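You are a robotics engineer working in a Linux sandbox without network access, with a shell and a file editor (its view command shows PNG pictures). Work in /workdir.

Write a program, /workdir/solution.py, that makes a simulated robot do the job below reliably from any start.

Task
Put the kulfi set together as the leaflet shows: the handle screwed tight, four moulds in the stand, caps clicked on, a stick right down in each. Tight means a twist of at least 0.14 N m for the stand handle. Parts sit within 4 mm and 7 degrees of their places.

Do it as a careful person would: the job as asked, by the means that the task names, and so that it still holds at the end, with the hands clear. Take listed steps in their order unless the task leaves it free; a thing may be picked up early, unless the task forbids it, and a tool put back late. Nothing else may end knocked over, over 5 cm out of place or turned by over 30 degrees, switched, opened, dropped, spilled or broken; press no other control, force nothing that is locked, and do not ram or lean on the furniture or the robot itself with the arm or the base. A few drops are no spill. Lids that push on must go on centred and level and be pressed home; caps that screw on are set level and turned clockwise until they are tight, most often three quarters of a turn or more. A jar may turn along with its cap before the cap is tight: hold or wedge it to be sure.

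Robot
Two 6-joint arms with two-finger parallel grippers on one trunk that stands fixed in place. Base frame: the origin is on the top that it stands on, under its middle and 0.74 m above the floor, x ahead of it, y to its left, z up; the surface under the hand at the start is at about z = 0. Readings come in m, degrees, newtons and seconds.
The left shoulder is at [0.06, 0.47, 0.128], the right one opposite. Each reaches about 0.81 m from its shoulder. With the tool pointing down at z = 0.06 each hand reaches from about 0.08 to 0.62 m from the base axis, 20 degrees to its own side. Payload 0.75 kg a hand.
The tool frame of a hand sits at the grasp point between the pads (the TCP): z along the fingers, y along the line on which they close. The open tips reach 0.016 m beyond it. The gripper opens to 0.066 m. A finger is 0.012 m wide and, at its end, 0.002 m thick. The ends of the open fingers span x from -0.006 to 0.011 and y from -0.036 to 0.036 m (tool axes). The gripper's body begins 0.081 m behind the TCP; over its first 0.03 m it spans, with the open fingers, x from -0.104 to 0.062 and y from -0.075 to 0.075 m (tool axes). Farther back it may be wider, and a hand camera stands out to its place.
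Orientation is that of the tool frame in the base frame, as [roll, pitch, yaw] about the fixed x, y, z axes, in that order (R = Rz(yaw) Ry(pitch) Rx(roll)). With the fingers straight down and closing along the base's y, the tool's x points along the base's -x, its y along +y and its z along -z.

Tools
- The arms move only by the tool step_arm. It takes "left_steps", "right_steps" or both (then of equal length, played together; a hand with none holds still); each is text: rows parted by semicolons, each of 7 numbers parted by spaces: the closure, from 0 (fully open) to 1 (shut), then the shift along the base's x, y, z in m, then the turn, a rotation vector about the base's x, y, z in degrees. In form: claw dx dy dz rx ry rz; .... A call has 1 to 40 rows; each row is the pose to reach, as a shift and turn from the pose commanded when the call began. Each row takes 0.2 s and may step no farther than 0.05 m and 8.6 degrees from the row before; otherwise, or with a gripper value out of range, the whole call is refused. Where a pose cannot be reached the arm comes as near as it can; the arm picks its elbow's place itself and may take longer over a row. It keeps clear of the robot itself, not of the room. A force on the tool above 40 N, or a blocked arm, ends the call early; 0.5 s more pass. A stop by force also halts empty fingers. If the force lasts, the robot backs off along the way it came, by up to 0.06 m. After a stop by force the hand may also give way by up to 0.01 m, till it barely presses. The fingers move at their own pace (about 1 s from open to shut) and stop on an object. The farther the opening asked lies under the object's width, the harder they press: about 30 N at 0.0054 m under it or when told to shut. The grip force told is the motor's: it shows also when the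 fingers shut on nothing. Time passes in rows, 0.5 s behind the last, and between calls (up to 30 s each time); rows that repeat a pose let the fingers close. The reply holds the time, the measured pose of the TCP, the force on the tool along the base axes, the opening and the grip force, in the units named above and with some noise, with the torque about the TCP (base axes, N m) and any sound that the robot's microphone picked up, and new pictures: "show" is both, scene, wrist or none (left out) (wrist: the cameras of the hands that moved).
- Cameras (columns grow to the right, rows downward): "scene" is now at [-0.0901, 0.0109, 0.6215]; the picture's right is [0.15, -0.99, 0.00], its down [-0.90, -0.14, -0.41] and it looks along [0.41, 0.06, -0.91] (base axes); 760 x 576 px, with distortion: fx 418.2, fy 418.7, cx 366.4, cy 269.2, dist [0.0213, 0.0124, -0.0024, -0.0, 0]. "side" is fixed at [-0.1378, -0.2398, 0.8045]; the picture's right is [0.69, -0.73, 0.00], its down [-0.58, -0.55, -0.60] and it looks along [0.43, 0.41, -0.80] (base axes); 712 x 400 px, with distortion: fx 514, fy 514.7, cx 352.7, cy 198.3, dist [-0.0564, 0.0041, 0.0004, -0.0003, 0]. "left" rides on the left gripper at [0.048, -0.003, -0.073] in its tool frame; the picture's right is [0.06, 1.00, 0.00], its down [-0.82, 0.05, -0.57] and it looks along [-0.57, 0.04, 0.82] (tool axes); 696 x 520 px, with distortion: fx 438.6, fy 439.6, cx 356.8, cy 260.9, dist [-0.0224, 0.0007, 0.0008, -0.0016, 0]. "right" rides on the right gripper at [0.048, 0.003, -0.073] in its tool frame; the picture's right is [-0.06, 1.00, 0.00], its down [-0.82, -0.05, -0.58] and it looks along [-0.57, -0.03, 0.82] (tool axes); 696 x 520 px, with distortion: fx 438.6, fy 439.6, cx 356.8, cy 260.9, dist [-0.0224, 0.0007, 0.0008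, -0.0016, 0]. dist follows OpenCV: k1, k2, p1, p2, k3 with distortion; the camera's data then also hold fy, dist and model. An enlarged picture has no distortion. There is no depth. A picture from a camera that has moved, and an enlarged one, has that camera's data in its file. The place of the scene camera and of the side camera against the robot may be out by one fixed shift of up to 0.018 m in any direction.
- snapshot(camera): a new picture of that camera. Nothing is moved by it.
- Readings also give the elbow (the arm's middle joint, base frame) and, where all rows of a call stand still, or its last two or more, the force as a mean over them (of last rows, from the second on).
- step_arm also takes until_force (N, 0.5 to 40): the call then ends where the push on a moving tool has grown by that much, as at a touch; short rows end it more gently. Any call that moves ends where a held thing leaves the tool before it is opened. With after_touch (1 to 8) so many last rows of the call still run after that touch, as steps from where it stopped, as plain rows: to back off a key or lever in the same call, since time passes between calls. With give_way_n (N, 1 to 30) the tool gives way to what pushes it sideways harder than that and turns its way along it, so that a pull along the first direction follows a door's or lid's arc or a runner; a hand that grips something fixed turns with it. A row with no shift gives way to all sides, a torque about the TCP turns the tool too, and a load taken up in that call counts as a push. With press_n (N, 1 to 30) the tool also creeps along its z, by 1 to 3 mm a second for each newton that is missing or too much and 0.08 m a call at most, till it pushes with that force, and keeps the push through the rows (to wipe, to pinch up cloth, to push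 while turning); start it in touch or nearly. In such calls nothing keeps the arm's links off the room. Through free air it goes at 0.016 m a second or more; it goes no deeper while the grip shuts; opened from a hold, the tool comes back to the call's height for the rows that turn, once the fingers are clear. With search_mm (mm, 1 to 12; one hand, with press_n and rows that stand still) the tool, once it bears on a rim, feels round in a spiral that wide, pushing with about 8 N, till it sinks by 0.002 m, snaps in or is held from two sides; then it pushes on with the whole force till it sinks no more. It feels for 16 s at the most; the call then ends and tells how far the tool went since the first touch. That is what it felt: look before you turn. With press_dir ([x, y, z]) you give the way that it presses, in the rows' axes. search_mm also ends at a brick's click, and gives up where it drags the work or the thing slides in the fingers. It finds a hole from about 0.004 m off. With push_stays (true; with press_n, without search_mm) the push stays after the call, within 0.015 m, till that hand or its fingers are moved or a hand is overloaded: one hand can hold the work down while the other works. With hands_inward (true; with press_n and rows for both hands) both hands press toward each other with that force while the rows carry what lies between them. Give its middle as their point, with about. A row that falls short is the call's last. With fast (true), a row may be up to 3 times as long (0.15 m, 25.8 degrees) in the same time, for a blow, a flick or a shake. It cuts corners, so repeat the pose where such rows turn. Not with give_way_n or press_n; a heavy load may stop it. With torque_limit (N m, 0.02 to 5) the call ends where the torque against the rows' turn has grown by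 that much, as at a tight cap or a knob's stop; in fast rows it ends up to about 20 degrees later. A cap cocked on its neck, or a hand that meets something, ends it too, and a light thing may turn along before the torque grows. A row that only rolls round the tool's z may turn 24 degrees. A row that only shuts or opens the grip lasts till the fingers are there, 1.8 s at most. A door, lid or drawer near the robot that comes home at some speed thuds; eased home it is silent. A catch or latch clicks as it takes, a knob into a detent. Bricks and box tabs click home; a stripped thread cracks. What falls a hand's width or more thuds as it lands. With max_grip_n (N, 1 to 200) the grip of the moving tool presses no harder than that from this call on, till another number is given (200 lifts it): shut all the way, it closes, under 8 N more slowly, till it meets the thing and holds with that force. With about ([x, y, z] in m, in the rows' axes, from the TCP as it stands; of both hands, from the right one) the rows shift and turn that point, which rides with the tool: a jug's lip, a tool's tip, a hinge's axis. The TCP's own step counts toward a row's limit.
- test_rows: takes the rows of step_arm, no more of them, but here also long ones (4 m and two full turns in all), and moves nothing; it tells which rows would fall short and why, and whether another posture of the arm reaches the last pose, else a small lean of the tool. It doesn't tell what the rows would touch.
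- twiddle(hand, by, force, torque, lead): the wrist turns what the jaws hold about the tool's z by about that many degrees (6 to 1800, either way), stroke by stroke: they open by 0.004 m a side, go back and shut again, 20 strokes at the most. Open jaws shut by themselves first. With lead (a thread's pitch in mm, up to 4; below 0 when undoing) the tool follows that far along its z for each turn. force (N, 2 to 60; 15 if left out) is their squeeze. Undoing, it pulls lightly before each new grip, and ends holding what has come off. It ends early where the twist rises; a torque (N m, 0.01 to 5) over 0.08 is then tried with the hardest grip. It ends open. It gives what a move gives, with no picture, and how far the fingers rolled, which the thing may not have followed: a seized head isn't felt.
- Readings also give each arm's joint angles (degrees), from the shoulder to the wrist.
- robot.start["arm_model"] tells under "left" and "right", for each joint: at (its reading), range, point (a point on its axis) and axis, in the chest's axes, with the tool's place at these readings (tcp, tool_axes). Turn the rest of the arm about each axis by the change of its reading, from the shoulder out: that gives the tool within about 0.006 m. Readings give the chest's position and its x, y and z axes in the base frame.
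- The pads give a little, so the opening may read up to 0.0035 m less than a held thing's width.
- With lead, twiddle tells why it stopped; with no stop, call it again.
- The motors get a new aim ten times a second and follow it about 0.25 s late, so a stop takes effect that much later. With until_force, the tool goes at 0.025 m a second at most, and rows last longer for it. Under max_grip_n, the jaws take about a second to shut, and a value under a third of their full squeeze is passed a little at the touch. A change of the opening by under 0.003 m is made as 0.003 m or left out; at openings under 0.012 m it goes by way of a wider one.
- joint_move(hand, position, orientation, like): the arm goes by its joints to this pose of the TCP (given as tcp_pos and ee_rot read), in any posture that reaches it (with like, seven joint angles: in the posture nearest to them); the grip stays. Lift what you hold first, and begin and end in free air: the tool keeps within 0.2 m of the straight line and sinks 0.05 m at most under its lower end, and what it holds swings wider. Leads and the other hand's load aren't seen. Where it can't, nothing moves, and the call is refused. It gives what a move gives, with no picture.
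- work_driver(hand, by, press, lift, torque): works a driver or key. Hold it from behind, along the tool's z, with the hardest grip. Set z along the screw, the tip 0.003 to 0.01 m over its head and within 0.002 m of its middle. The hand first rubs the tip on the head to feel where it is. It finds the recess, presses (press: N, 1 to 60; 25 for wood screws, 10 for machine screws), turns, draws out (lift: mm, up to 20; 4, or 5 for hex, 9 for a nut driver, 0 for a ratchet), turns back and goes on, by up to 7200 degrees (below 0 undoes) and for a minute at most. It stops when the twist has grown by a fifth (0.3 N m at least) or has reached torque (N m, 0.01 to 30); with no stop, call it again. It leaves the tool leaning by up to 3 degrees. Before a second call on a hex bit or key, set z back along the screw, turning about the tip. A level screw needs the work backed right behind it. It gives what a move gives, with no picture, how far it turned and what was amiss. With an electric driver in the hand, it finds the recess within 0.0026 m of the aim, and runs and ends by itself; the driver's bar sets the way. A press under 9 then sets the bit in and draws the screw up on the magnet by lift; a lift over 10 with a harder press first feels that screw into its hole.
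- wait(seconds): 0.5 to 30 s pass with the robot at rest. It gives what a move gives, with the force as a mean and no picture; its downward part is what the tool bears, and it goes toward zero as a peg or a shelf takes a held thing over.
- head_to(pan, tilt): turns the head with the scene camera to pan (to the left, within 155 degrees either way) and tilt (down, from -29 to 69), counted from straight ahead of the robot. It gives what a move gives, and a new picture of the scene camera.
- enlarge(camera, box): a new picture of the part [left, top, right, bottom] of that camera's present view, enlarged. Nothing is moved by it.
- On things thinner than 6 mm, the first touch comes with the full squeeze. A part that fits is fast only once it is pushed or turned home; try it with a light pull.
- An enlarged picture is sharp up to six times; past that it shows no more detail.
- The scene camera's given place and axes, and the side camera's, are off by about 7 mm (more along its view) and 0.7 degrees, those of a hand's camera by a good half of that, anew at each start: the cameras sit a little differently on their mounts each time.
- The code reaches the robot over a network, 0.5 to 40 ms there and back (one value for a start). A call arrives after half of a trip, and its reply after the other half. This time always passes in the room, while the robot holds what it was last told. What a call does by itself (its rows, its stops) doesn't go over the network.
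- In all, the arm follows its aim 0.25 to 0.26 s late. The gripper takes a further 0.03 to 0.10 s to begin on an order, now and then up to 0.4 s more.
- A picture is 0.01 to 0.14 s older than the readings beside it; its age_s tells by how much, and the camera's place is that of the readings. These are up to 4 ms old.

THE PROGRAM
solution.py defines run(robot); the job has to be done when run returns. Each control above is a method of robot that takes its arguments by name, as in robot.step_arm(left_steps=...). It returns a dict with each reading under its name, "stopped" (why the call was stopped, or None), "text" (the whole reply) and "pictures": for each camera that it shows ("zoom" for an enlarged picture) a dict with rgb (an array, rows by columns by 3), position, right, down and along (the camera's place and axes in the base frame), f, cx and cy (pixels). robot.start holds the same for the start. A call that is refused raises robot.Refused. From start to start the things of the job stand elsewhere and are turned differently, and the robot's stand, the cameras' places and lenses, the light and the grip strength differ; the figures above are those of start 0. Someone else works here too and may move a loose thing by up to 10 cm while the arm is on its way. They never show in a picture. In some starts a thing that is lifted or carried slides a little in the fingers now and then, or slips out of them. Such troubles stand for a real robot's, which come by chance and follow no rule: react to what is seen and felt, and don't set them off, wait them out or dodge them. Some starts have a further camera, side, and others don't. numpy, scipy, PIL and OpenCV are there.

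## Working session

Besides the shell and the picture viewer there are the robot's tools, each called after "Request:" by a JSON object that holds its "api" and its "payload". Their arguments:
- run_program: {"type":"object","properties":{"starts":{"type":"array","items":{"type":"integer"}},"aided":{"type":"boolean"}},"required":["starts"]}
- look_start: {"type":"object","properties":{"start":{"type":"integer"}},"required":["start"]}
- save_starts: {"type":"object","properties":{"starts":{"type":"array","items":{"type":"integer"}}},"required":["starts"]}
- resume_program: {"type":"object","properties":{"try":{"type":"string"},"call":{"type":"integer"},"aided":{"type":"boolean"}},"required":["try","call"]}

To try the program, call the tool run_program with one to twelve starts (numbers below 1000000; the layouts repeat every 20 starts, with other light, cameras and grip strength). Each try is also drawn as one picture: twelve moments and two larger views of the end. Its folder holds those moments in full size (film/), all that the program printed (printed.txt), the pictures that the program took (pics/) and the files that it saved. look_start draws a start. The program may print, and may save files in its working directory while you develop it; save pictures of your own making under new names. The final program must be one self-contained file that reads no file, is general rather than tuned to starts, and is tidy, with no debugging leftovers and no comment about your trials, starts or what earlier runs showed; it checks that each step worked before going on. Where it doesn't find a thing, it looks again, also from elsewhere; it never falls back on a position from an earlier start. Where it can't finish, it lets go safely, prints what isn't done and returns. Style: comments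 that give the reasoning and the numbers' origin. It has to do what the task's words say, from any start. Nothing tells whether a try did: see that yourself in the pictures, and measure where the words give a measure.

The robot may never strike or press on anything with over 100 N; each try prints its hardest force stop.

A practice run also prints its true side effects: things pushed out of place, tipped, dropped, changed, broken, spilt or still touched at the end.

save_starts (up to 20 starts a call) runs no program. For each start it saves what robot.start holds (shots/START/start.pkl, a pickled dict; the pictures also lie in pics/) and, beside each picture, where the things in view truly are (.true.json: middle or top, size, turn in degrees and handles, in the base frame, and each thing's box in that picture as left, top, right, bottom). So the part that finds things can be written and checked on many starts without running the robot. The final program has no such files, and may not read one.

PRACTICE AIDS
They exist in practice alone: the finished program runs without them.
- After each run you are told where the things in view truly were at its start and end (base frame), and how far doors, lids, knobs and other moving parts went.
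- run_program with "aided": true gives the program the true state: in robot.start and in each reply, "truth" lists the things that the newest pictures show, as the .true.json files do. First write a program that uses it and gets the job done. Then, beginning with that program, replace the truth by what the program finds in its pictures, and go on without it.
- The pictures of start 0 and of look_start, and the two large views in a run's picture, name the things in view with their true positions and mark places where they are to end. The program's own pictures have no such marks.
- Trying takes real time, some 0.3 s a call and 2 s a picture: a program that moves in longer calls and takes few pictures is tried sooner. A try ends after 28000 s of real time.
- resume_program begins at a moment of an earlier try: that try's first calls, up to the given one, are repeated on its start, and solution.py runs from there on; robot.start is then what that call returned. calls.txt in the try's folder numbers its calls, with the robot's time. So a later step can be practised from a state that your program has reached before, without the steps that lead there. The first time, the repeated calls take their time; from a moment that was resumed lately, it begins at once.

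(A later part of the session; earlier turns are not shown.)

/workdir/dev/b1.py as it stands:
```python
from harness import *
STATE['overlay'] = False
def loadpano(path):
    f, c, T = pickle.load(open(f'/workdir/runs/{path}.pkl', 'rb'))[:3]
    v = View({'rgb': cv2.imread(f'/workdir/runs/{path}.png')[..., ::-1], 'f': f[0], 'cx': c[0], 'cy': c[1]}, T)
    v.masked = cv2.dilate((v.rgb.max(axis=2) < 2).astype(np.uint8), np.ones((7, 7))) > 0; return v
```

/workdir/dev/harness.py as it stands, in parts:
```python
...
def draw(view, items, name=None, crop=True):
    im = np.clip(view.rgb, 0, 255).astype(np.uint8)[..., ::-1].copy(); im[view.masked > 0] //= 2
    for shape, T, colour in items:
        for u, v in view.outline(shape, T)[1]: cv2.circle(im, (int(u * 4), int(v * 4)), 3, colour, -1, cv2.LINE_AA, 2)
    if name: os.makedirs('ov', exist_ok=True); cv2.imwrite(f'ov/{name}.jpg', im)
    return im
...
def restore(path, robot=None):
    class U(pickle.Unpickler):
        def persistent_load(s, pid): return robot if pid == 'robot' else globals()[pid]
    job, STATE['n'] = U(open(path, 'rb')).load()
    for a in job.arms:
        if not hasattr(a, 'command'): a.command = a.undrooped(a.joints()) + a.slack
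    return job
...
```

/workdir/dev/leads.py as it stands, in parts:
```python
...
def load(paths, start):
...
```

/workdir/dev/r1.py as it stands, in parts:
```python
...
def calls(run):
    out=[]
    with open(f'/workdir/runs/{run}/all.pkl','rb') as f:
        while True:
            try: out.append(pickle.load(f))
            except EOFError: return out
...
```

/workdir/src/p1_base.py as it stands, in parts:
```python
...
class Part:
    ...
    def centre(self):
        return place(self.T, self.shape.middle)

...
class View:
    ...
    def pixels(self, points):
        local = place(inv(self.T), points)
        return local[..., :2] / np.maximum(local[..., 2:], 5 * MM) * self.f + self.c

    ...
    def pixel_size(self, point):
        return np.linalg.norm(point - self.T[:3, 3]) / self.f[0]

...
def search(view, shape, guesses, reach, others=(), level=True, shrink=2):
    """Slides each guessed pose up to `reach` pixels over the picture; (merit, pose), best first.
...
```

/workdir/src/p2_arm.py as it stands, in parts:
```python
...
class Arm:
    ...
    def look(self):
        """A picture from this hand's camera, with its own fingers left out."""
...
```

```bash
cd /workdir && (dmesg 2>/dev/null | tail -3; cat /sys/fs/cgroup/memory.events /sys/fs/cgroup/memory.peak /sys/fs/cgroup/memory.max 2>/dev/null); sed -n '170,186p' runs/023_start127/log.txt | cut -c1-600; sed -n '196,198p;225,227p' runs/023_start127/log.txt | cut -c1-420
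```

```text
[293 507s] down 3 [ 0.  -0.4  1.4]mm [-0.1  0.1 -0.1]deg
[295 509s] landed [0.1 0.4 0.2]mm [ 0.7 -0.3 -0.2]deg
[298 513s] sight mould 0.68 [-3.  -4.1  1.9]mm [-1.2 -0.  -0.3]deg
[298 513s] placed [-2.5 -2.9  2. ]mm [ -0.1  -0.6 -89.9]deg
[298 513s] checkpoint 298
[298 513s] PLAN mould 7.9 (377.9,247.3,28.8) z(57.3,-0.1,0.01) left 90 (158.2,57.8,11.0) z(28.4,-49.2,0.12)
[301 535s] sight mould 0.8 [-1.6 -0.   0.6]mm [0. 0. 0.]deg
[303 537s] sight mould 0.79 [-0.3 -0.4 -0.6]mm [ 0.  -0.1 -0. ]deg
[307 542s] gripped mould 0.0342 [-0.7  0.8  0.4]mm [-0.  -0.2  0. ]deg
[309 544s] in hand mould 0.72 [ 0.3 -0.2  0.7]mm [ 0.  -0.4 -0.2]deg 0.0342
[311 549s] in hand mould 0.71 [-2.7  2.5  7.2]mm [-0.  -4.3  1.6]deg 0.0342
[313 552s] down 3 [1.2 1.1 0.1]mm [ 0.1 -0.2  0.1]deg
[315 554s] landed [0.9 2.5 1. ]mm [ 0.7 -0.1  0.1]deg
[318 558s] sight mould 0.3 [-2.2  1.1 -1.1]mm [0.4 0.3 0.7]deg
[318 558s] TROUBLE the mould is not where it was
[319 558s] truth [('stand', [362, 59, 32], 0, -118.0), ('mould', [312, 45, 48], 0, -108.0), ('stick', [265, -230, 72], 0, -90.0), ('mould', [347, 109, 48], 0, 171.0), ('stick', [310, -232, 72], 1, -90.0), ('mould', [411, 76, 48], 0, 152.0), ('stick', [353, -230, 72], 2, -90.0), ('mould', [195, 35, 16], 83, -154.0), ('stick', [400, -230, 72], 0, -90.0), ('cap', [267, -95, 15], 0, -90.0), ('cap', [329, -150, 15], 0, -90.0), ('cap', [391, -95, 15], 0, -90.0), ('cap', [453, -150, 15], 0, -90.0), ('handle', [362, 59, 115], 0, -97.0), ('tray', [360, -165, 18], 0, -90.0), ('tray', [360, 285, 13], 0, 
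[327 566s] hinted leaflet 0.81 (526.9,38.2,6.7) z(28.6,-0.0,0.87)
[327 566s] hinted mould 0.46 (248.0,242.7,30.4) z(57.3,-1.1,-0.00) 0.44 (247.0,327.1,30.6) z(57.2,3.6,0.00) 0.46 (371.5,249.8,29.6) z(57.3,-2.0,-0.01) 0.55 (370.6,322.8,30.2) z(57.3,-1.6,-0.02) 0.54 (156.3,64.6,11.8) z(26.9,-50.2,0.12) 0.43 (372.2,249.7,28.5) z(57.3,-0.7,-0.01) 0.56 (370.8,323.4,29.6) z(57.3,-1.8,-0.02) 0.46 (247.4,243.7,29.6) z(57.3,-1.4,-0.00) 0.42 (247.4,328.0,29.8) z(57.2,3.5,0.01) 0.41 (369.7,12
[327 566s] searched mould 0.72 (251.5,60.0,76.9) z(36.8,15.8,-0.72) 0.70 (310.6,118.2,11.9) z(6.2,-56.6,0.11) 0.68 (355.6,54.8,51.6) z(-49.0,18.7,-0.40) 0.66 (151.8,62.6,49.7) z(39.8,-36.1,-0.35) 0.63 (292.6,80.1,7.9) z(-18.8,-28.1,0.81) 0.63 (332.3,82.7,8.3) z(-32.6,7.4,0.81)
[327 566s] seek mould (251.5,60.0,76.9) z(36.8,15.8,-0.72) None stray
[342 594s] hinted mould 0.46 (250.0,243.6,29.7) z(57.2,-2.3,0.01) 0.40 (247.4,326.6,30.2) z(57.1,4.3,0.01) 0.48 (371.4,249.9,29.7) z(57.2,-2.2,-0.02) 0.56 (369.8,323.2,30.7) z(57.3,-1.5,-0.02) 0.50 (372.3,251.0,28.4) z(57.2,-2.7,-0.01) 0.56 (370.3,323.4,30.1) z(57.3,-1.3,-0.01) 0.47 (250.5,243.3,28.8) z(57.3,-1.7,0.01) 0.45 (251.9,325.1,29.9) z(57.0,6.3,-0.00) 0.42 (369.8,11.8,5.2) z(2.0,1.0,1.00)
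[342 594s] searched mould 0.69 (311.1,118.3,12.0) z(5.9,-56.7,0.11) 0.69 (251.4,59.9,77.0) z(36.9,16.3,-0.71) 0.68 (355.4,54.1,51.4) z(-48.5,20.1,-0.40) 0.61 (228.2,16.0,8.1) z(-33.0,-3.2,0.82) 0.61 (292.5,81.1,8.2) z(-18.4,-28.8,0.80) 0.61 (189.1,1.6,11.7) z(46.1,18.4,0.50)
[342 594s] seek mould (311.1,118.3,12.0) z(5.9,-56.7,0.11) None stray
```

```bash
cd /workdir && for n in 120 121 122 123 124 125 126 128 129 130 131; do echo == $n; python3 - $n <<'F'
import sys,re,ast
L=open(f'/workdir/runs/023_start{sys.argv[1]}/log.txt').read().split('\n'); on=0; kind=None
for i,l in enumerate(L):
    if re.search('DROP|DEAF|pull|examined|rejected|stray|TROUBLE',l) and 'drill' not in l:
        if 'examined' in l:
            t=ast.literal_eval(L[i+1][L[i+1].index('truth')+6:L[i+1].rindex('[')].strip()); k=l.split()[3]
            import numpy as np
            c=np.array(l[l.rindex('[')+1:-1].split(),float)*1e3
            b=min((x for x in t if x[0]==k),key=lambda x:np.linalg.norm(c-x[1]),default=None)
            print(l[:l.rindex('[')][:150], 'err', b and ((c-b[1]).round(), 'tilt', b[2]))
        elif 'stray' not in l: print(l[:110])
F
done 2>&1 | cut -c1-200 | head -120
```

```text
== 120
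[99 202s] DROP handle (125.7,49.0,42.3) z(-0.2,0.1,1.00)
[116 233s] examined handle 0.81 (126.5,48.8,0.5) z(-0.1,-0.1,1.00) (126.2,49.0,-1.2) z(0.4,-0.1,1.00)  err (array([-2., -0., -2.]), 'tilt', 0)
[129 252s] DROP handle (236.4,76.2,68.2) z(0.3,-0.0,1.00)
[146 281s] examined handle 0.78 (238.2,73.2,8.6) z(-51.2,-25.5,0.04) (238.1,73.1,7.6) z(-51.3,-25.3,0.04)  err (array([-2.,  0., -2.]), 'tilt', 87)
[469 810s] DEAF
[485 828s] pull 0.37 0.71
[574 1019s] TROUBLE the cap is not where it was
[588 1052s] examined cap 0.78 (355.3,-47.4,4.5) z(-1.5,0.1,1.00) (356.3,-47.2,4.4) z(-0.4,-0.4,1.00)  err (array([-1.,  1.,  0.]), 'tilt', 0)
== 121
[245 414s] DROP mould (327.6,427.7,74.1) z(57.3,0.3,-0.00)
[294 490s] DROP mould (259.0,177.7,144.5) z(0.0,-0.4,1.00)
== 122
[393 651s] DROP cap (268.7,-195.1,65.9) z(-0.2,0.2,1.00)
[454 741s] DROP cap (334.7,-189.8,84.3) z(0.2,0.2,1.00)
[471 769s] examined cap 0.82 (335.7,-186.7,4.2) z(-1.3,0.8,1.00) (336.6,-186.9,3.2) z(-2.0,0.6,1.00)  err (array([ 2.,  0., -1.]), 'tilt', 0)
== 123
[510 851s] DROP stick (352.7,-223.2,50.3) z(-0.3,-1.8,1.00)
[538 912s] DROP stick (355.1,-226.4,48.3) z(1.0,0.2,1.00)
[556 956s] examined stick 0.8 (360.0,-193.8,7.1) z(-6.3,55.1,0.25) (361.1,-201.7,5.0) z(3.8,57.2,-0.00)  err (array([ 5.,  1., -1.]), 'tilt', 90)
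[653 1172s] TROUBLE the stick is not where it was
[663 1181s] rejected stick (361.0,-201.7,5.2) z(3.9,57.2,-0.00)
[663 1181s] rejected stick (361.0,-201.7,5.2) z(3.9,57.2,-0.00)
[668 1204s] examined stick 0.76 (364.0,-161.7,4.7) z(-20.9,41.4,0.59) (361.6,-189.0,5.5) z(3.9,57.2,-0.00)  err (array([ 4., 13., -0.]), 'tilt', 90)
[682 1232s] TROUBLE the fingers closed to 0 mm on the stick
[692 1241s] rejected stick (364.9,-66.5,5.8) z(-3.9,-57.2,0.01)
[692 1241s] rejected stick (364.9,-66.5,5.8) z(-3.9,-57.2,0.01)
[697 1266s] examined stick 0.75 (365.5,-67.4,5.0) z(-25.6,-38.7,0.59) (366.1,-53.7,4.1) z(-3.4,-57.2,0.01)  err (array([ 5., 14., -1.]), 'tilt', 90)
[711 1290s] TROUBLE the fingers closed to 0 mm on the stick
[721 1298s] rejected stick (364.6,-66.2,4.9) z(-5.1,-57.0,0.04)
[721 1298s] rejected stick (364.6,-66.2,4.9) z(-5.1,-57.0,0.04)
[726 1325s] examined stick 0.74 (358.2,-160.0,5.9) z(-20.1,42.4,0.57) (356.6,-188.3,6.8) z(3.6,57.2,-0.02)  err (array([ 4., 14., -1.]), 'tilt', 90)
[740 1348s] TROUBLE the fingers closed to 0 mm on the stick
== 124
[390 681s] DEAF
[407 700s] pull 0.27 0.64
== 125
[273 463s] DROP mould (377.7,429.5,103.0) z(57.3,0.7,0.00)
[297 496s] DROP mould (289.5,191.4,88.3) z(-0.1,0.2,1.00)
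[314 524s] examined mould 0.83 (276.7,193.5,8.7) z(-49.9,27.4,0.11) (275.2,192.5,10.8) z(-49.9,27.3,0.12)  err (array([-1.,  2.,  0.]), 'tilt', 83)
[388 647s] TROUBLE the mould sits askew
== 126
[367 648s] DROP cap (331.0,-93.5,65.3) z(-0.1,0.2,1.00)
[432 762s] DROP cap (394.9,-150.2,50.4) z(-0.1,-0.6,1.00)
== 128
[78 163s] DROP handle (347.6,-280.4,119.6) z(0.3,0.1,1.00)
[95 186s] examined handle 0.59 (340.7,-277.8,9.5) z(50.6,-26.8,0.04) (339.9,-277.5,8.6) z(50.5,-26.6,0.08)  err (array([ 36., -33., -51.]), 'tilt', 7)
[96 186s] TROUBLE no hand can bring a handle to the stand
[109 218s] TROUBLE the handle is not where it was
[118 222s] rejected handle (341.4,-278.3,8.2) z(50.6,-26.4,0.09)
[118 222s] rejected handle (341.4,-278.3,8.2) z(50.6,-26.4,0.09)
[121 233s] rejected handle (371.4,89.8,95.2) z(-9.0,40.1,-0.70)
[121 233s] rejected handle (355.2,190.4,10.8) z(5.5,-37.7,0.75)
[135 293s] rejected handle (470.4,152.0,94.3) z(-17.0,-38.1,-0.69)
[156 374s] rejected handle (220.4,240.2,12.2) z(39.2,33.8,0.43)
[156 374s] rejected handle (298.3,310.4,58.0) z(-51.4,-16.7,-0.33)
[156 374s] rejected handle (229.0,228.2,13.5) z(34.3,39.4,0.41)
[168 422s] TROUBLE a handle is nowhere to be seen
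[181 449s] TROUBLE the handle is not where it was
[190 454s] rejected handle (341.5,-278.3,8.3) z(50.6,-26.4,0.09)
[190 454s] rejected handle (341.5,-278.3,8.3) z(50.6,-26.4,0.09)
[227 584s] rejected handle (290.5,250.8,61.5) z(-35.2,-40.5,-0.35)
[237 622s] TROUBLE a handle is nowhere to be seen
[250 650s] TROUBLE the handle is not where it was
[259 654s] rejected handle (341.5,-278.3,8.1) z(50.6,-26.4,0.09)
[259 654s] rejected handle (341.5,-278.3,8.1) z(50.6,-26.4,0.09)
[268 697s] rejected handle (233.8,174.9,13.7) z(35.7,9.4,0.76)
[276 736s] rejected handle (438.4,253.8,95.2) z(-39.7,9.8,-0.70)
[284 768s] rejected handle (204.1,252.6,99.4) z(39.9,7.0,-0.71)
[307 846s] TROUBLE a handle is nowhere to be seen
[320 873s] TROUBLE the handle is not where it was
[329 878s] rejected handle (341.6,-278.4,8.0) z(50.6,-26.3,0.10)
[329 878s] rejected handle (341.6,-278.4,8.0) z(50.6,-26.3,0.10)
[332 890s] rejected handle (273.4,163.6,13.4) z(-56.6,8.6,0.04)
[346 952s] rejected handle (258.9,26.2,53.9) z(-0.2,0.2,1.00)
[346 952s] rejected handle (437.1,213.3,98.9) z(-40.3,-10.3,-0.69)
[346 952s] rejected handle (186.2,279.4,11.3) z(51.2,-7.1,0.43)
[364 1031s] rejected handle (368.7,289.4,12.4) z(-51.1,10.9,0.41)
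[376 1094s] TROUBLE a handle is nowhere to be seen
[386 1107s] TROUBLE no hand can bring a handle to the stand
== 129
[244 429s] DROP mould (258.9,383.7,74.1) z(55.9,-12.7,-0.00)
== 130
[376 651s] DROP cap (274.2,-151.4,50.4) z(0.2,-0.1,1.00)
[401 693s] DROP cap (283.4,-73.7,116.6) z(12.6,6.6,0.97)
[418 721s] examined cap 0.81 (268.6,-82.8,4.4) z(-1.5,0.8,1.00) (268.8,-83.1,3.6) z(-2.4,1.7,1.00)  err (array([-5.,  0., -0.]), 'tilt', 0)
== 131
[539 920s] DROP stick (408.9,-307.6,130.1) z(-0.6,0.4,1.00)
[556 959s] examined stick 0.81 (527.2,-350.1,5.4) z(-40.2,24.0,0.58) (517.0,-345.0,9.2) z(-40.8,24.7,0.55)  err (array([10., -3., 35.]), 'tilt', 86)
[572 1001s] TROUBLE the fingers closed to 0 mm on the stick
[596 1056s] TROUBLE the fingers closed to 0 mm on the stick
[619 1103s] TROUBLE the fingers closed to 0 mm on the stick
[641 1150s] TROUBLE the fingers closed to 0 mm on the stick
[664 1196s] TROUBLE the fingers closed to 0 mm on the stick
[686 1240s] TROUBLE the fingers closed to 0 mm on the stick
[711 1288s] TROUBLE the fingers closed to 0 mm on the stick
[729 1326s] TROUBLE the right hand cannot get at the stick
[746 1361s] TROUBLE the right hand cannot get at the stick
```

```bash
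cd /workdir && sed -n '549,557p' runs/023_start131/detail.txt | cut -c1-120; grep -A3 "^\[5\(49\|5[0-9]\|6[0-9]\|7[0-2]\) " runs/023_start131/log.txt | grep "stick" | grep -v "truth\|seated" | cut -c1-420; ls runs/023_start131/ov | grep "^055[3-6]" | tail -8;  ls runs/023_start131/pics | tail -3
```

```text
549 931.1 enlarge {'camera': 'scene', 'box': [243, 274, 517, 481]}  
550 931.1 enlarge {'camera': 'scene', 'box': [486, 95, 760, 302]}  
551 931.1 enlarge {'camera': 'scene', 'box': [486, 274, 760, 481]}  
552 931.1 snapshot {'camera': 'scene'}  
553 951.8 step_arm {'right_steps': 26}  [0.5121, -0.3508, 0.1735] [-11.9, -3.0, -3.7] [-0.01, 0.12, -0.11] 0.0 []
554 951.8 snapshot {'camera': 'right'}  
555 959.3 step_arm {'right_steps': 31}  [0.3989, -0.391, 0.109] [7.8, -2.2, -2.1] [-0.06, -0.02, 0.19] 0.0 []
556 959.3 snapshot {'camera': 'right'}  
557 959.3 snapshot {'camera': 'scene'}  
[551 931s] hinted stick 0.79 (268.3,-330.2,3.8) z(-0.1,-0.0,1.00) 0.81 (313.1,-330.1,4.6) z(-0.7,-1.2,1.00) 0.79 (355.2,-327.6,4.4) z(-0.6,-1.0,1.00) 0.22 (398.4,-333.3,4.2) z(0.5,0.6,1.00) 0.81 (313.2,-330.1,4.5) z(-0.7,-1.2,1.00) 0.80 (268.3,-330.2,3.7) z(-0.1,-0.0,1.00) 0.23 (405.2,-332.0,3.8) z(-0.0,0.1,1.00) 0.79 (355.3,-327.5,4.4) z(-0.6,-1.1,1.00) 0.37 (316.3,-89.3,7.9) z(-0.2,0.1,1.00) 0.40 (388.1,-103.7,9.0)
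[551 931s] seek stick (313.1,-330.1,4.6) z(-0.7,-1.2,1.00) None 
[551 931s] seek stick (268.3,-330.2,3.7) z(-0.1,-0.0,1.00) None 
[551 931s] seek stick (355.3,-327.5,4.4) z(-0.6,-1.1,1.00) None 
[551 931s] searched stick 0.87 (268.3,-330.2,3.8) z(-0.1,-0.0,1.00) 0.89 (313.1,-330.1,4.6) z(-0.7,-1.2,1.00) 0.87 (355.2,-327.6,4.4) z(-0.6,-1.0,1.00) 0.89 (313.2,-330.1,4.5) z(-0.7,-1.2,1.00) 0.88 (268.3,-330.2,3.7) z(-0.1,-0.0,1.00) 0.87 (355.3,-327.5,4.4) z(-0.6,-1.1,1.00)
[551 931s] seek stick (527.2,-350.1,5.4) z(-40.2,24.0,0.58) None stray
[556 959s] examined stick 0.81 (527.2,-350.1,5.4) z(-40.2,24.0,0.58) (517.0,-345.0,9.2) z(-40.8,24.7,0.55) [ 0.469  -0.3159  0.0467]
[557 959s] PLAN stick 0.4 (517.0,-345.0,9.2) z(-40.8,24.7,0.55) right 45 1
[560 984s] sight stick 0.59 [-0.7  3.2 -0.1]mm [-0.  -0.2  2.2]deg
[562 986s] sight stick 0.62 [ 7.5 -4.  -1. ]mm [-0.  -0.1  0.9]deg
[565 990s] sight stick 0.64 [-6.6  2.  -0.6]mm [-0. -0. -0.]deg
[567 993s] sight stick 0.58 [ 6.4 -1.1 -0.8]mm [-0.2 -0.3 -0.3]deg
[571 999s] gripped stick 0.0 [ 0.1 -1.3 -0.4]mm [-0.  -0.4  0.2]deg
[572 1001s] TROUBLE the fingers closed to 0 mm on the stick
793_right.png
794_scene.json
794_scene.png
```

```bash
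cd /workdir/runs/023_start131 && ls ov | grep "^055[3-7]" | head; python3 - <<'F'
import cv2,glob,numpy as np
p=cv2.imread('pano551.png'); print(p.shape)
ov=sorted(glob.glob('ov/0556*')); print(len(ov))
import json
for f in sorted(glob.glob('pics/*right.json')):
    pass
L=open('calls.txt').read().split('\n'); print(L[553][:200], L[555][:200])
F
ls pics | grep "right" | tail -60 | tr '\n' ' ' | cut -c1-900
```

```text
(1036, 2128, 3)
0
554 952.1 s snapshot 556 959.5 s snapshot
603_right.json 603_right.png 607_right.json 607_right.png 609_right.json 609_right.png 612_right.json 612_right.png 614_right.json 614_right.png 633_right.json 633_right.png 635_right.json 635_right.png 637_right.json 637_right.png 657_right.json 657_right.png 659_right.json 659_right.png 661_right.json 661_right.png 680_right.json 680_right.png 682_right.json 682_right.png 684_right.json 684_right.png 702_right.json 702_right.png 704_right.json 704_right.png 706_right.json 706_right.png 725_right.json 725_right.png 727_right.json 727_right.png 729_right.json 729_right.png 747_right.json 747_right.png 749_right.json 749_right.png 751_right.json 751_right.png 753_right.json 753_right.png 772_right.json 772_right.png 774_right.json 774_right.png 776_right.json 776_right.png 789_right.json 789_right.png 791_right.json 791_right.png 793_right.json 793_right.png 
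```

```bash
cd /workdir/dev && cat > pic.py <<'F'
from r1 import *
_C = {}
def picture(run, n):
    if run not in _C:
        C = calls(run); shots = [i + 1 for i, c in enumerate(C) if c[0] in ('snapshot', 'enlarge', 'head_to')]
        files = sorted((f for f in glob.glob(f'/workdir/runs/{run}/pics/*.png') if not os.path.basename(f).startswith('000')), key=lambda f: int(os.path.basename(f).split('_')[0]))
        assert len(files) == len(shots), (len(files), len(shots))
        _C[run] = C, dict(zip(shots, files))
    C, F = _C[run]; p = json.load(open(F[n][:-3] + 'json')); p['rgb'] = cv2.imread(F[n])[..., ::-1]; return p
def reading(run, n): picture(run, 11); return [c for c in _C[run][0][:n] if 'left_tcp_pos' in c[2]][-1][2]
def hand_view(job, run, n):
    p = picture(run, n); arm = next(a for a in job.arms if a.side == _C[run][0][n - 1][1]['camera'])
    job.link.reading = reading(run, n); job.link.call = lambda *a, **k: {'pictures': {arm.side: p}}
    return arm.look()
def truth_at(run, n): picture(run, 11); return [c for c in _C[run][0][:n] if c[2].get('truth')][-1][2]['truth']
def tile(ims, path='/workdir/m.png', h=520):
    cv2.imwrite(path, np.concatenate([cv2.resize(i, None, fx=h / i.shape[0], fy=h / i.shape[0]) for i in ims], axis=1))
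def crop(v, im, point, r):
    u, w = v.pixels(point).astype(int); k = int(r / v.pixel_size(point)); return im[max(0, w - k):w + k, max(0, u - k):u + k]
F
cat > x1.py <<'F'
from pic import *
run='023_start131'; job=restore(f'/workdir/runs/{run}/ck_557.pkl'); p=job.room.all('stick')[-1]
V=[hand_view(job,run,n) for n in (554,556)]
o=job.overview
tile([crop(o,draw(o,[(STICK,p.T,(0,255,0))]),p.centre(),.1)]+[draw(v,[(STICK,p.T,(0,255,0))]) for v in V])
F
python3 x1.py
```

```text
(no output)
```

View /workdir/m.png

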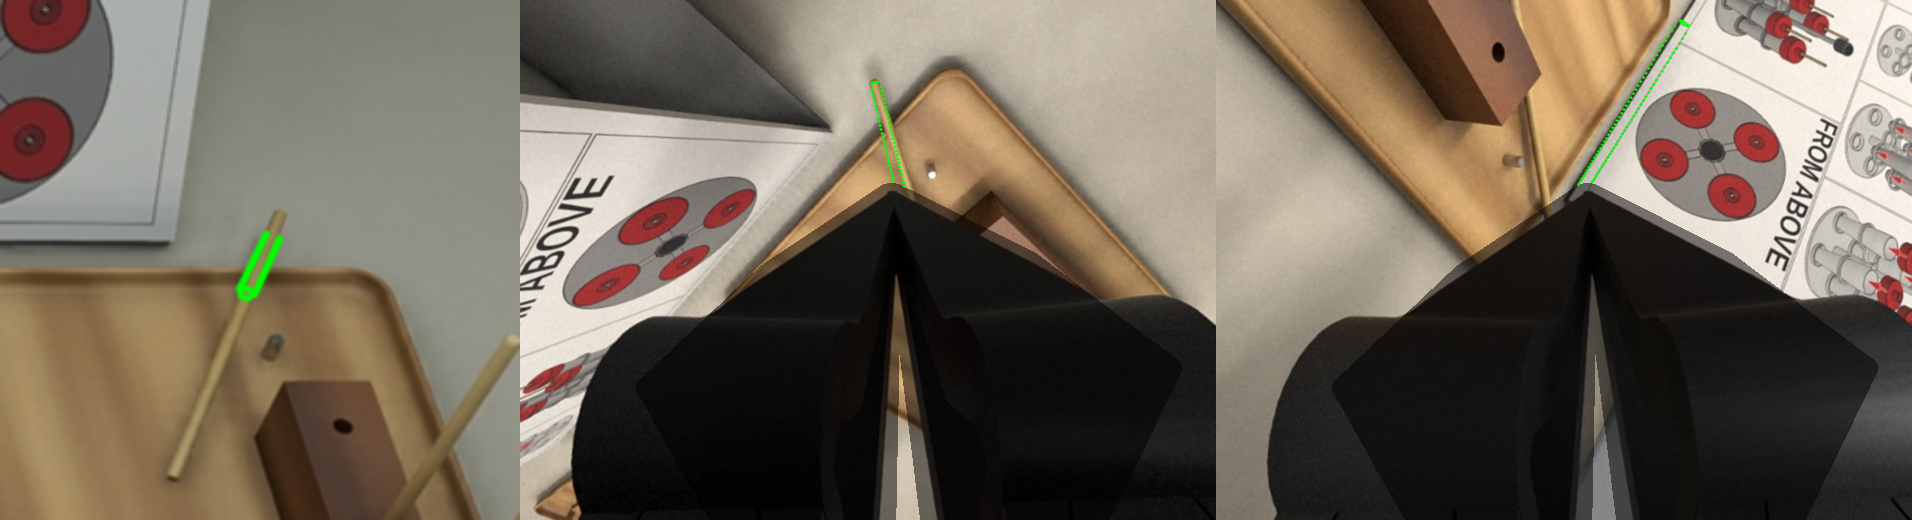

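```bash
cd /workdir/dev && cat > x2.py <<'F'
from pic import *
ims=[]
for run,n,pt,r in (('023_start127',328,(.27,.06,.02),.16),('023_start128',92,(.33,-.27,.05),.1),('023_start123',552,(.36,-.14,.01),.11)):
    job=restore(f'/workdir/runs/{run}/'+[os.path.basename(f) for f in sorted(glob.glob(f'/workdir/runs/{run}/ck_*.pkl'),key=lambda f:abs(int(f.split('_')[-1][:-4])-n))][0]); o=job.overview
    im=draw(o,[(p.shape,p.T,(0,255,0)) for p in job.room.parts if p.stray]); m=im.copy(); m[o.changed]=(m[o.changed]*.4+np.array([150,0,150])).astype(np.uint8)
    ims.append(np.concatenate([cv2.resize(crop(o,i,np.array(pt),r),(520,520)) for i in (im,m)]))
tile(ims,h=1040)
F
python3 x2.py
```

```text
(no output)
```

View /workdir/m.png

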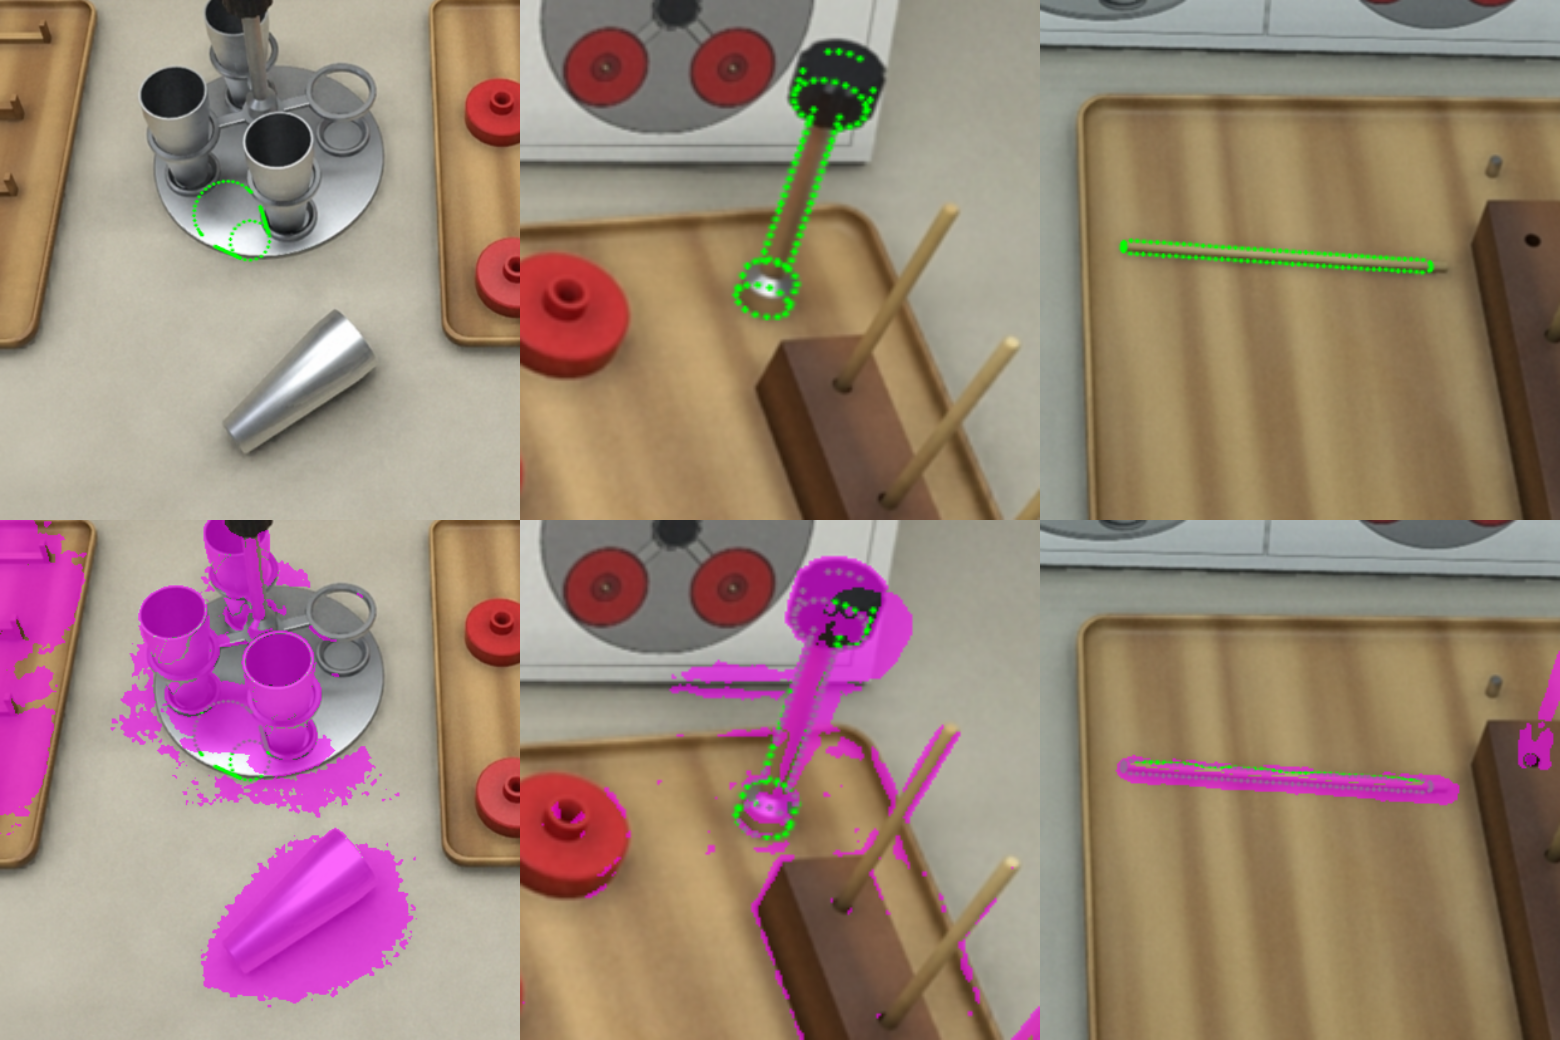

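```bash
cd /workdir && grep -n "fit(\|recognise(\|find(\|search(" src/*.py | grep -v "def " | cut -c1-170; sed -n '/^\[37[0-9]\|^\[38[0-9]\|^\[39[0-9]\|^\[40[0-9]/p' runs/023_start125/log.txt | grep -v "hinted\|seek\|checkpoint" | cut -c1-330 | head -30
```

```text
src/p4_sense.py:44:        guess = search(view, STAND, [stand.T @ spin(a * DEG) for a in (-3, 0, 3)], 150, level=False)[0][1]
src/p4_sense.py:46:        seen, share = fit([view], STAND, guess, trust, expected=stand.T, blurs=(8, 6, 4, 3, 2, 1.5, 1, 1))
src/p4_sense.py:94:    fits = [fit([view], STAND, guess, trust, blurs=(8, 6, 4, 3, 2, 1.5, 1, 1))
src/p4_sense.py:95:            for _, guess in search(view, STAND, guesses, 160, level=False)[:2]]
src/p4_sense.py:105:    guesses = [T for _, T in search(mean, fingers, [shift(z * MM * Z) for z in range(-9, 10, 3)], 60)]
src/p4_sense.py:106:    tool, share = max((fit([mean], fingers, T, trust, np.eye(4), blurs=(10, 7, 5, 3, 2, 1.5, 1)) for T in guesses[:3]),
src/p5_find.py:79:    return fit([view], shape, T, trust, others=others, blurs=(6, 4, 3, 2, 1.5, 1))
src/p5_find.py:88:    for _, T in search(view, shape, guesses, pixels, others, shrink=4 if shape.size > 120 * MM else 2):
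src/p5_find.py:92:            found.append(recognise(view, shape, T, others, min(reach, 10 * MM)))
src/p6_cell.py:17:    return fit([view], shape, T, belief(10 * MM, 0.01 * MM, 0.01 * DEG, 5 * DEG), others=others, blurs=(3, 2, 1.5))[0]
src/p6_cell.py:87:        hinted = [found for guesses in hints for found in find(view, shape, guesses, 4 * MM, others, 1)[:1]]
src/p6_cell.py:100:            return find(view, shape, [shift(spot) @ T for spot in coarse for T in LIES[kind]], 4 * GRID, others, 1)
src/p6_cell.py:115:        return [(T, share) for T, share in find(view, shape, guesses, 2 * GRID, others, missing)
src/p6_cell.py:131:                T, share = recognise(view, part.shape, part.T, room.besides(part), 2 * MM)
src/p6_cell.py:200:        likeliest = [T for view in views[1:] for _, T in search(view, shape, guesses, 14, others, level=False)[:5]]
src/p6_cell.py:202:        T, share = max((fit(views, shape, T, trust, others=others, blurs=(8, 6, 4, 3, 2, 1.5))
src/p6_cell.py:215:        T, share = recognise(view, shape, room.stand.T, held)
src/p7_hands.py:79:        slid = search(view, part.shape, [part.T @ spin(turn * DEG) for turn in turns], 50, others)
src/p7_hands.py:80:        T, share = max((fit([view], part.shape, T, trust, others=others, blurs=(8, 6, 4, 3, 2, 1.5, 1))
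src/p7_hands.py:168:        fits = [fit([view], part.shape, expected, trust, blurs=blurs) for blurs in ((3, 2, 1.5), (12, 8, 6, 4, 3, 2, 1.5))]
src/p7_hands.py:175:                tried = [fit([view], part.shape, T, trust, blurs=(8, 6, 4, 3, 2, 1.5)) for T in slid]
src/p8_job.py:212:        T, share = fit([view], CAP, cap.T, belief(4 * MM, 0.1 * MM, 1 * DEG, 1 * DEG), others=room.besides(cap), blurs=blurs)
src/p8_job.py:220:        T, share = max((fit([view], STICK, T, trust, part.T, room.besides(part), blurs) for T in turned),
src/p8_job.py:260:        stays, comes = (recognise(view, MOULD, T, others, 2 * MM)[1] for T in (mould.T, cap.T @ inv(home) @ mould.T))
[370 618s] sight mould 0.73 [ 0.   0.1 -0.4]mm [ 0.  -0.4 -0.2]deg
[373 623s] gripped mould 0.0361 [-1.2  0.4  1.2]mm [-0.1  0.2 -0.1]deg
[375 624s] in hand mould 0.75 [-5.4 -0.2 -0.7]mm [ 0.1 -2.4 -0.2]deg 0.0345
[377 633s] in hand mould 0.74 [-4.4 -0.  -1.1]mm [ 0.1 -1.5 -0.1]deg 0.0334
[378 633s] watch stand 0.7 [-0.1 -0.2 -0. ]mm [-0.   0.  -0.3]deg
[380 637s] down 43 [-0.  -0.7 -0.4]mm [ 0.1  0.  -0.1]deg
[381 638s] down 30 [ 0.7 -0.3  0.1]mm [ 0.1  0.  -0.2]deg
[382 640s] down 16 [0.3 0.6 0.9]mm [ 0.2 -0.  -0. ]deg
[383 642s] down 3 [0.  0.4 3.6]mm [-0.  -0.3  0.3]deg
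[385 644s] landed [0.1 0.5 6.4]mm [-0.4 -0.5  0.6]deg
[388 647s] sight mould 0.79 [-6.5  3.1 -6.3]mm [0.1 0.6 0.2]deg
[388 647s] placed [-6.   3.2  0.1]mm [  -0.3   -0.3 -109.1]deg
[388 647s] TROUBLE the mould sits askew
[389 647s] truth [('stand', [350, 193, 32], 0, -108.0), ('mould', [395, 218, 48], 0, 162.0), ('stick', [264, -130, 72], 0, -90.0), ('mould', [304, 170, 48], 0, 79.0), ('stick', [310, -130, 72], 0, -90.0), ('mould', [374, 146, 48], 0, -22.0), ('stick', [353, -129, 72], 2, -90.0), ('mould', [327, 240, 48], 0, 162.0), ('stick', [39
[397 656s] seated mould 2 0.8 [-0.8  1.  -0.3]mm [-0.3  0.4  0.1]deg
[397 656s] seated mould 3 0.81 [-0.5  0.4 -0.8]mm [ 0. -0. -0.]deg
[397 656s] seated mould 0 0.75 [ 0.5 -0.8 -1.1]mm [-0.2  0.6 -0.1]deg
[398 656s] vs truth stand[0, 3, 0] mould[0, 3, -2] stick[3, 2, -1] mould[0, 2, 0] stick[2, 2, -1] mould[-1, 4, 0] stick[0, 3, 0] mould[-1, 1, 0] stick[3, 3, -1] cap[1, 2, 0] cap[1, 3, 0] cap[1, 3, 0] cap[2, 4, 0] handle[0, 3, 0] {'leaflet': 1, 'cap tray': 1, 'mould tray': 1, 'stand': 1, 'handle': 1, 'mould': 4, 'cap': 4, 'stick'
[398 656s] PLAN cap 1.9 (268.2,6.9,4.5) z(-1.5,-0.1,1.00) left 20 3
[401 674s] sight cap 0.76 [-0.4 -0.5 -0.4]mm [-0.1  1.6 -0.1]deg
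[403 676s] sight cap 0.73 [-0.2  0.1 -0.1]mm [ 0.  -0.2 -0.1]deg
[409 683s] gripped cap 0.046 [ 0.5 -0.8 -0.1]mm [-0.2 -0.  -0. ]deg
```

```bash
cd /workdir && ls && wc -l src/* dev/* && cat src/p1*
```

```text
dev
m.png
m0.png
m1.png
mont.py
pics
runs
shots
solution.py
src
src_v1
src_v2
start0
     496 src/p1_base.py
     334 src/p2_arm.py
     169 src/p3_room.py
     138 src/p4_sense.py
      93 src/p5_find.py
     258 src/p6_cell.py
     225 src/p7_hands.py
     336 src/p8_job.py
       0 dev/__pycache__
      17 dev/a1.py
      20 dev/a2.py
      16 dev/a3.py
      30 dev/a4.py
      31 dev/a5.py
      12 dev/a6.py
      34 dev/a7.py
      23 dev/a8.py
       6 dev/b1.py
       8 dev/b2.py
      17 dev/b3.py
       2 dev/build.py
       5 dev/c1.py
      16 dev/c2.py
    5194 dev/cal1.pkl
      10 dev/drill.sh
   93065 dev/fing.pkl
       7 dev/full.sh
      10 dev/g1.py
      16 dev/g2.py
      41 dev/g3.py
      32 dev/g4.py
      23 dev/h1.py
     109 dev/harness.py
      33 dev/kin0.py
      14 dev/l2.py
       4 dev/l3.py
      32 dev/leads.py
      39 dev/lib0.py
      67 dev/mock.py
      19 dev/pic.py
      19 dev/plot.py
      26 dev/r1.py
       8 dev/res.sh
      19 dev/t1.py
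       9 dev/t2.py
      13 dev/t3.py
       8 dev/t4.py
     158 dev/vis0.py
       5 dev/x1.py
       7 dev/x2.py
  101273 totalwc: dev/__pycache__: Is a directory
```

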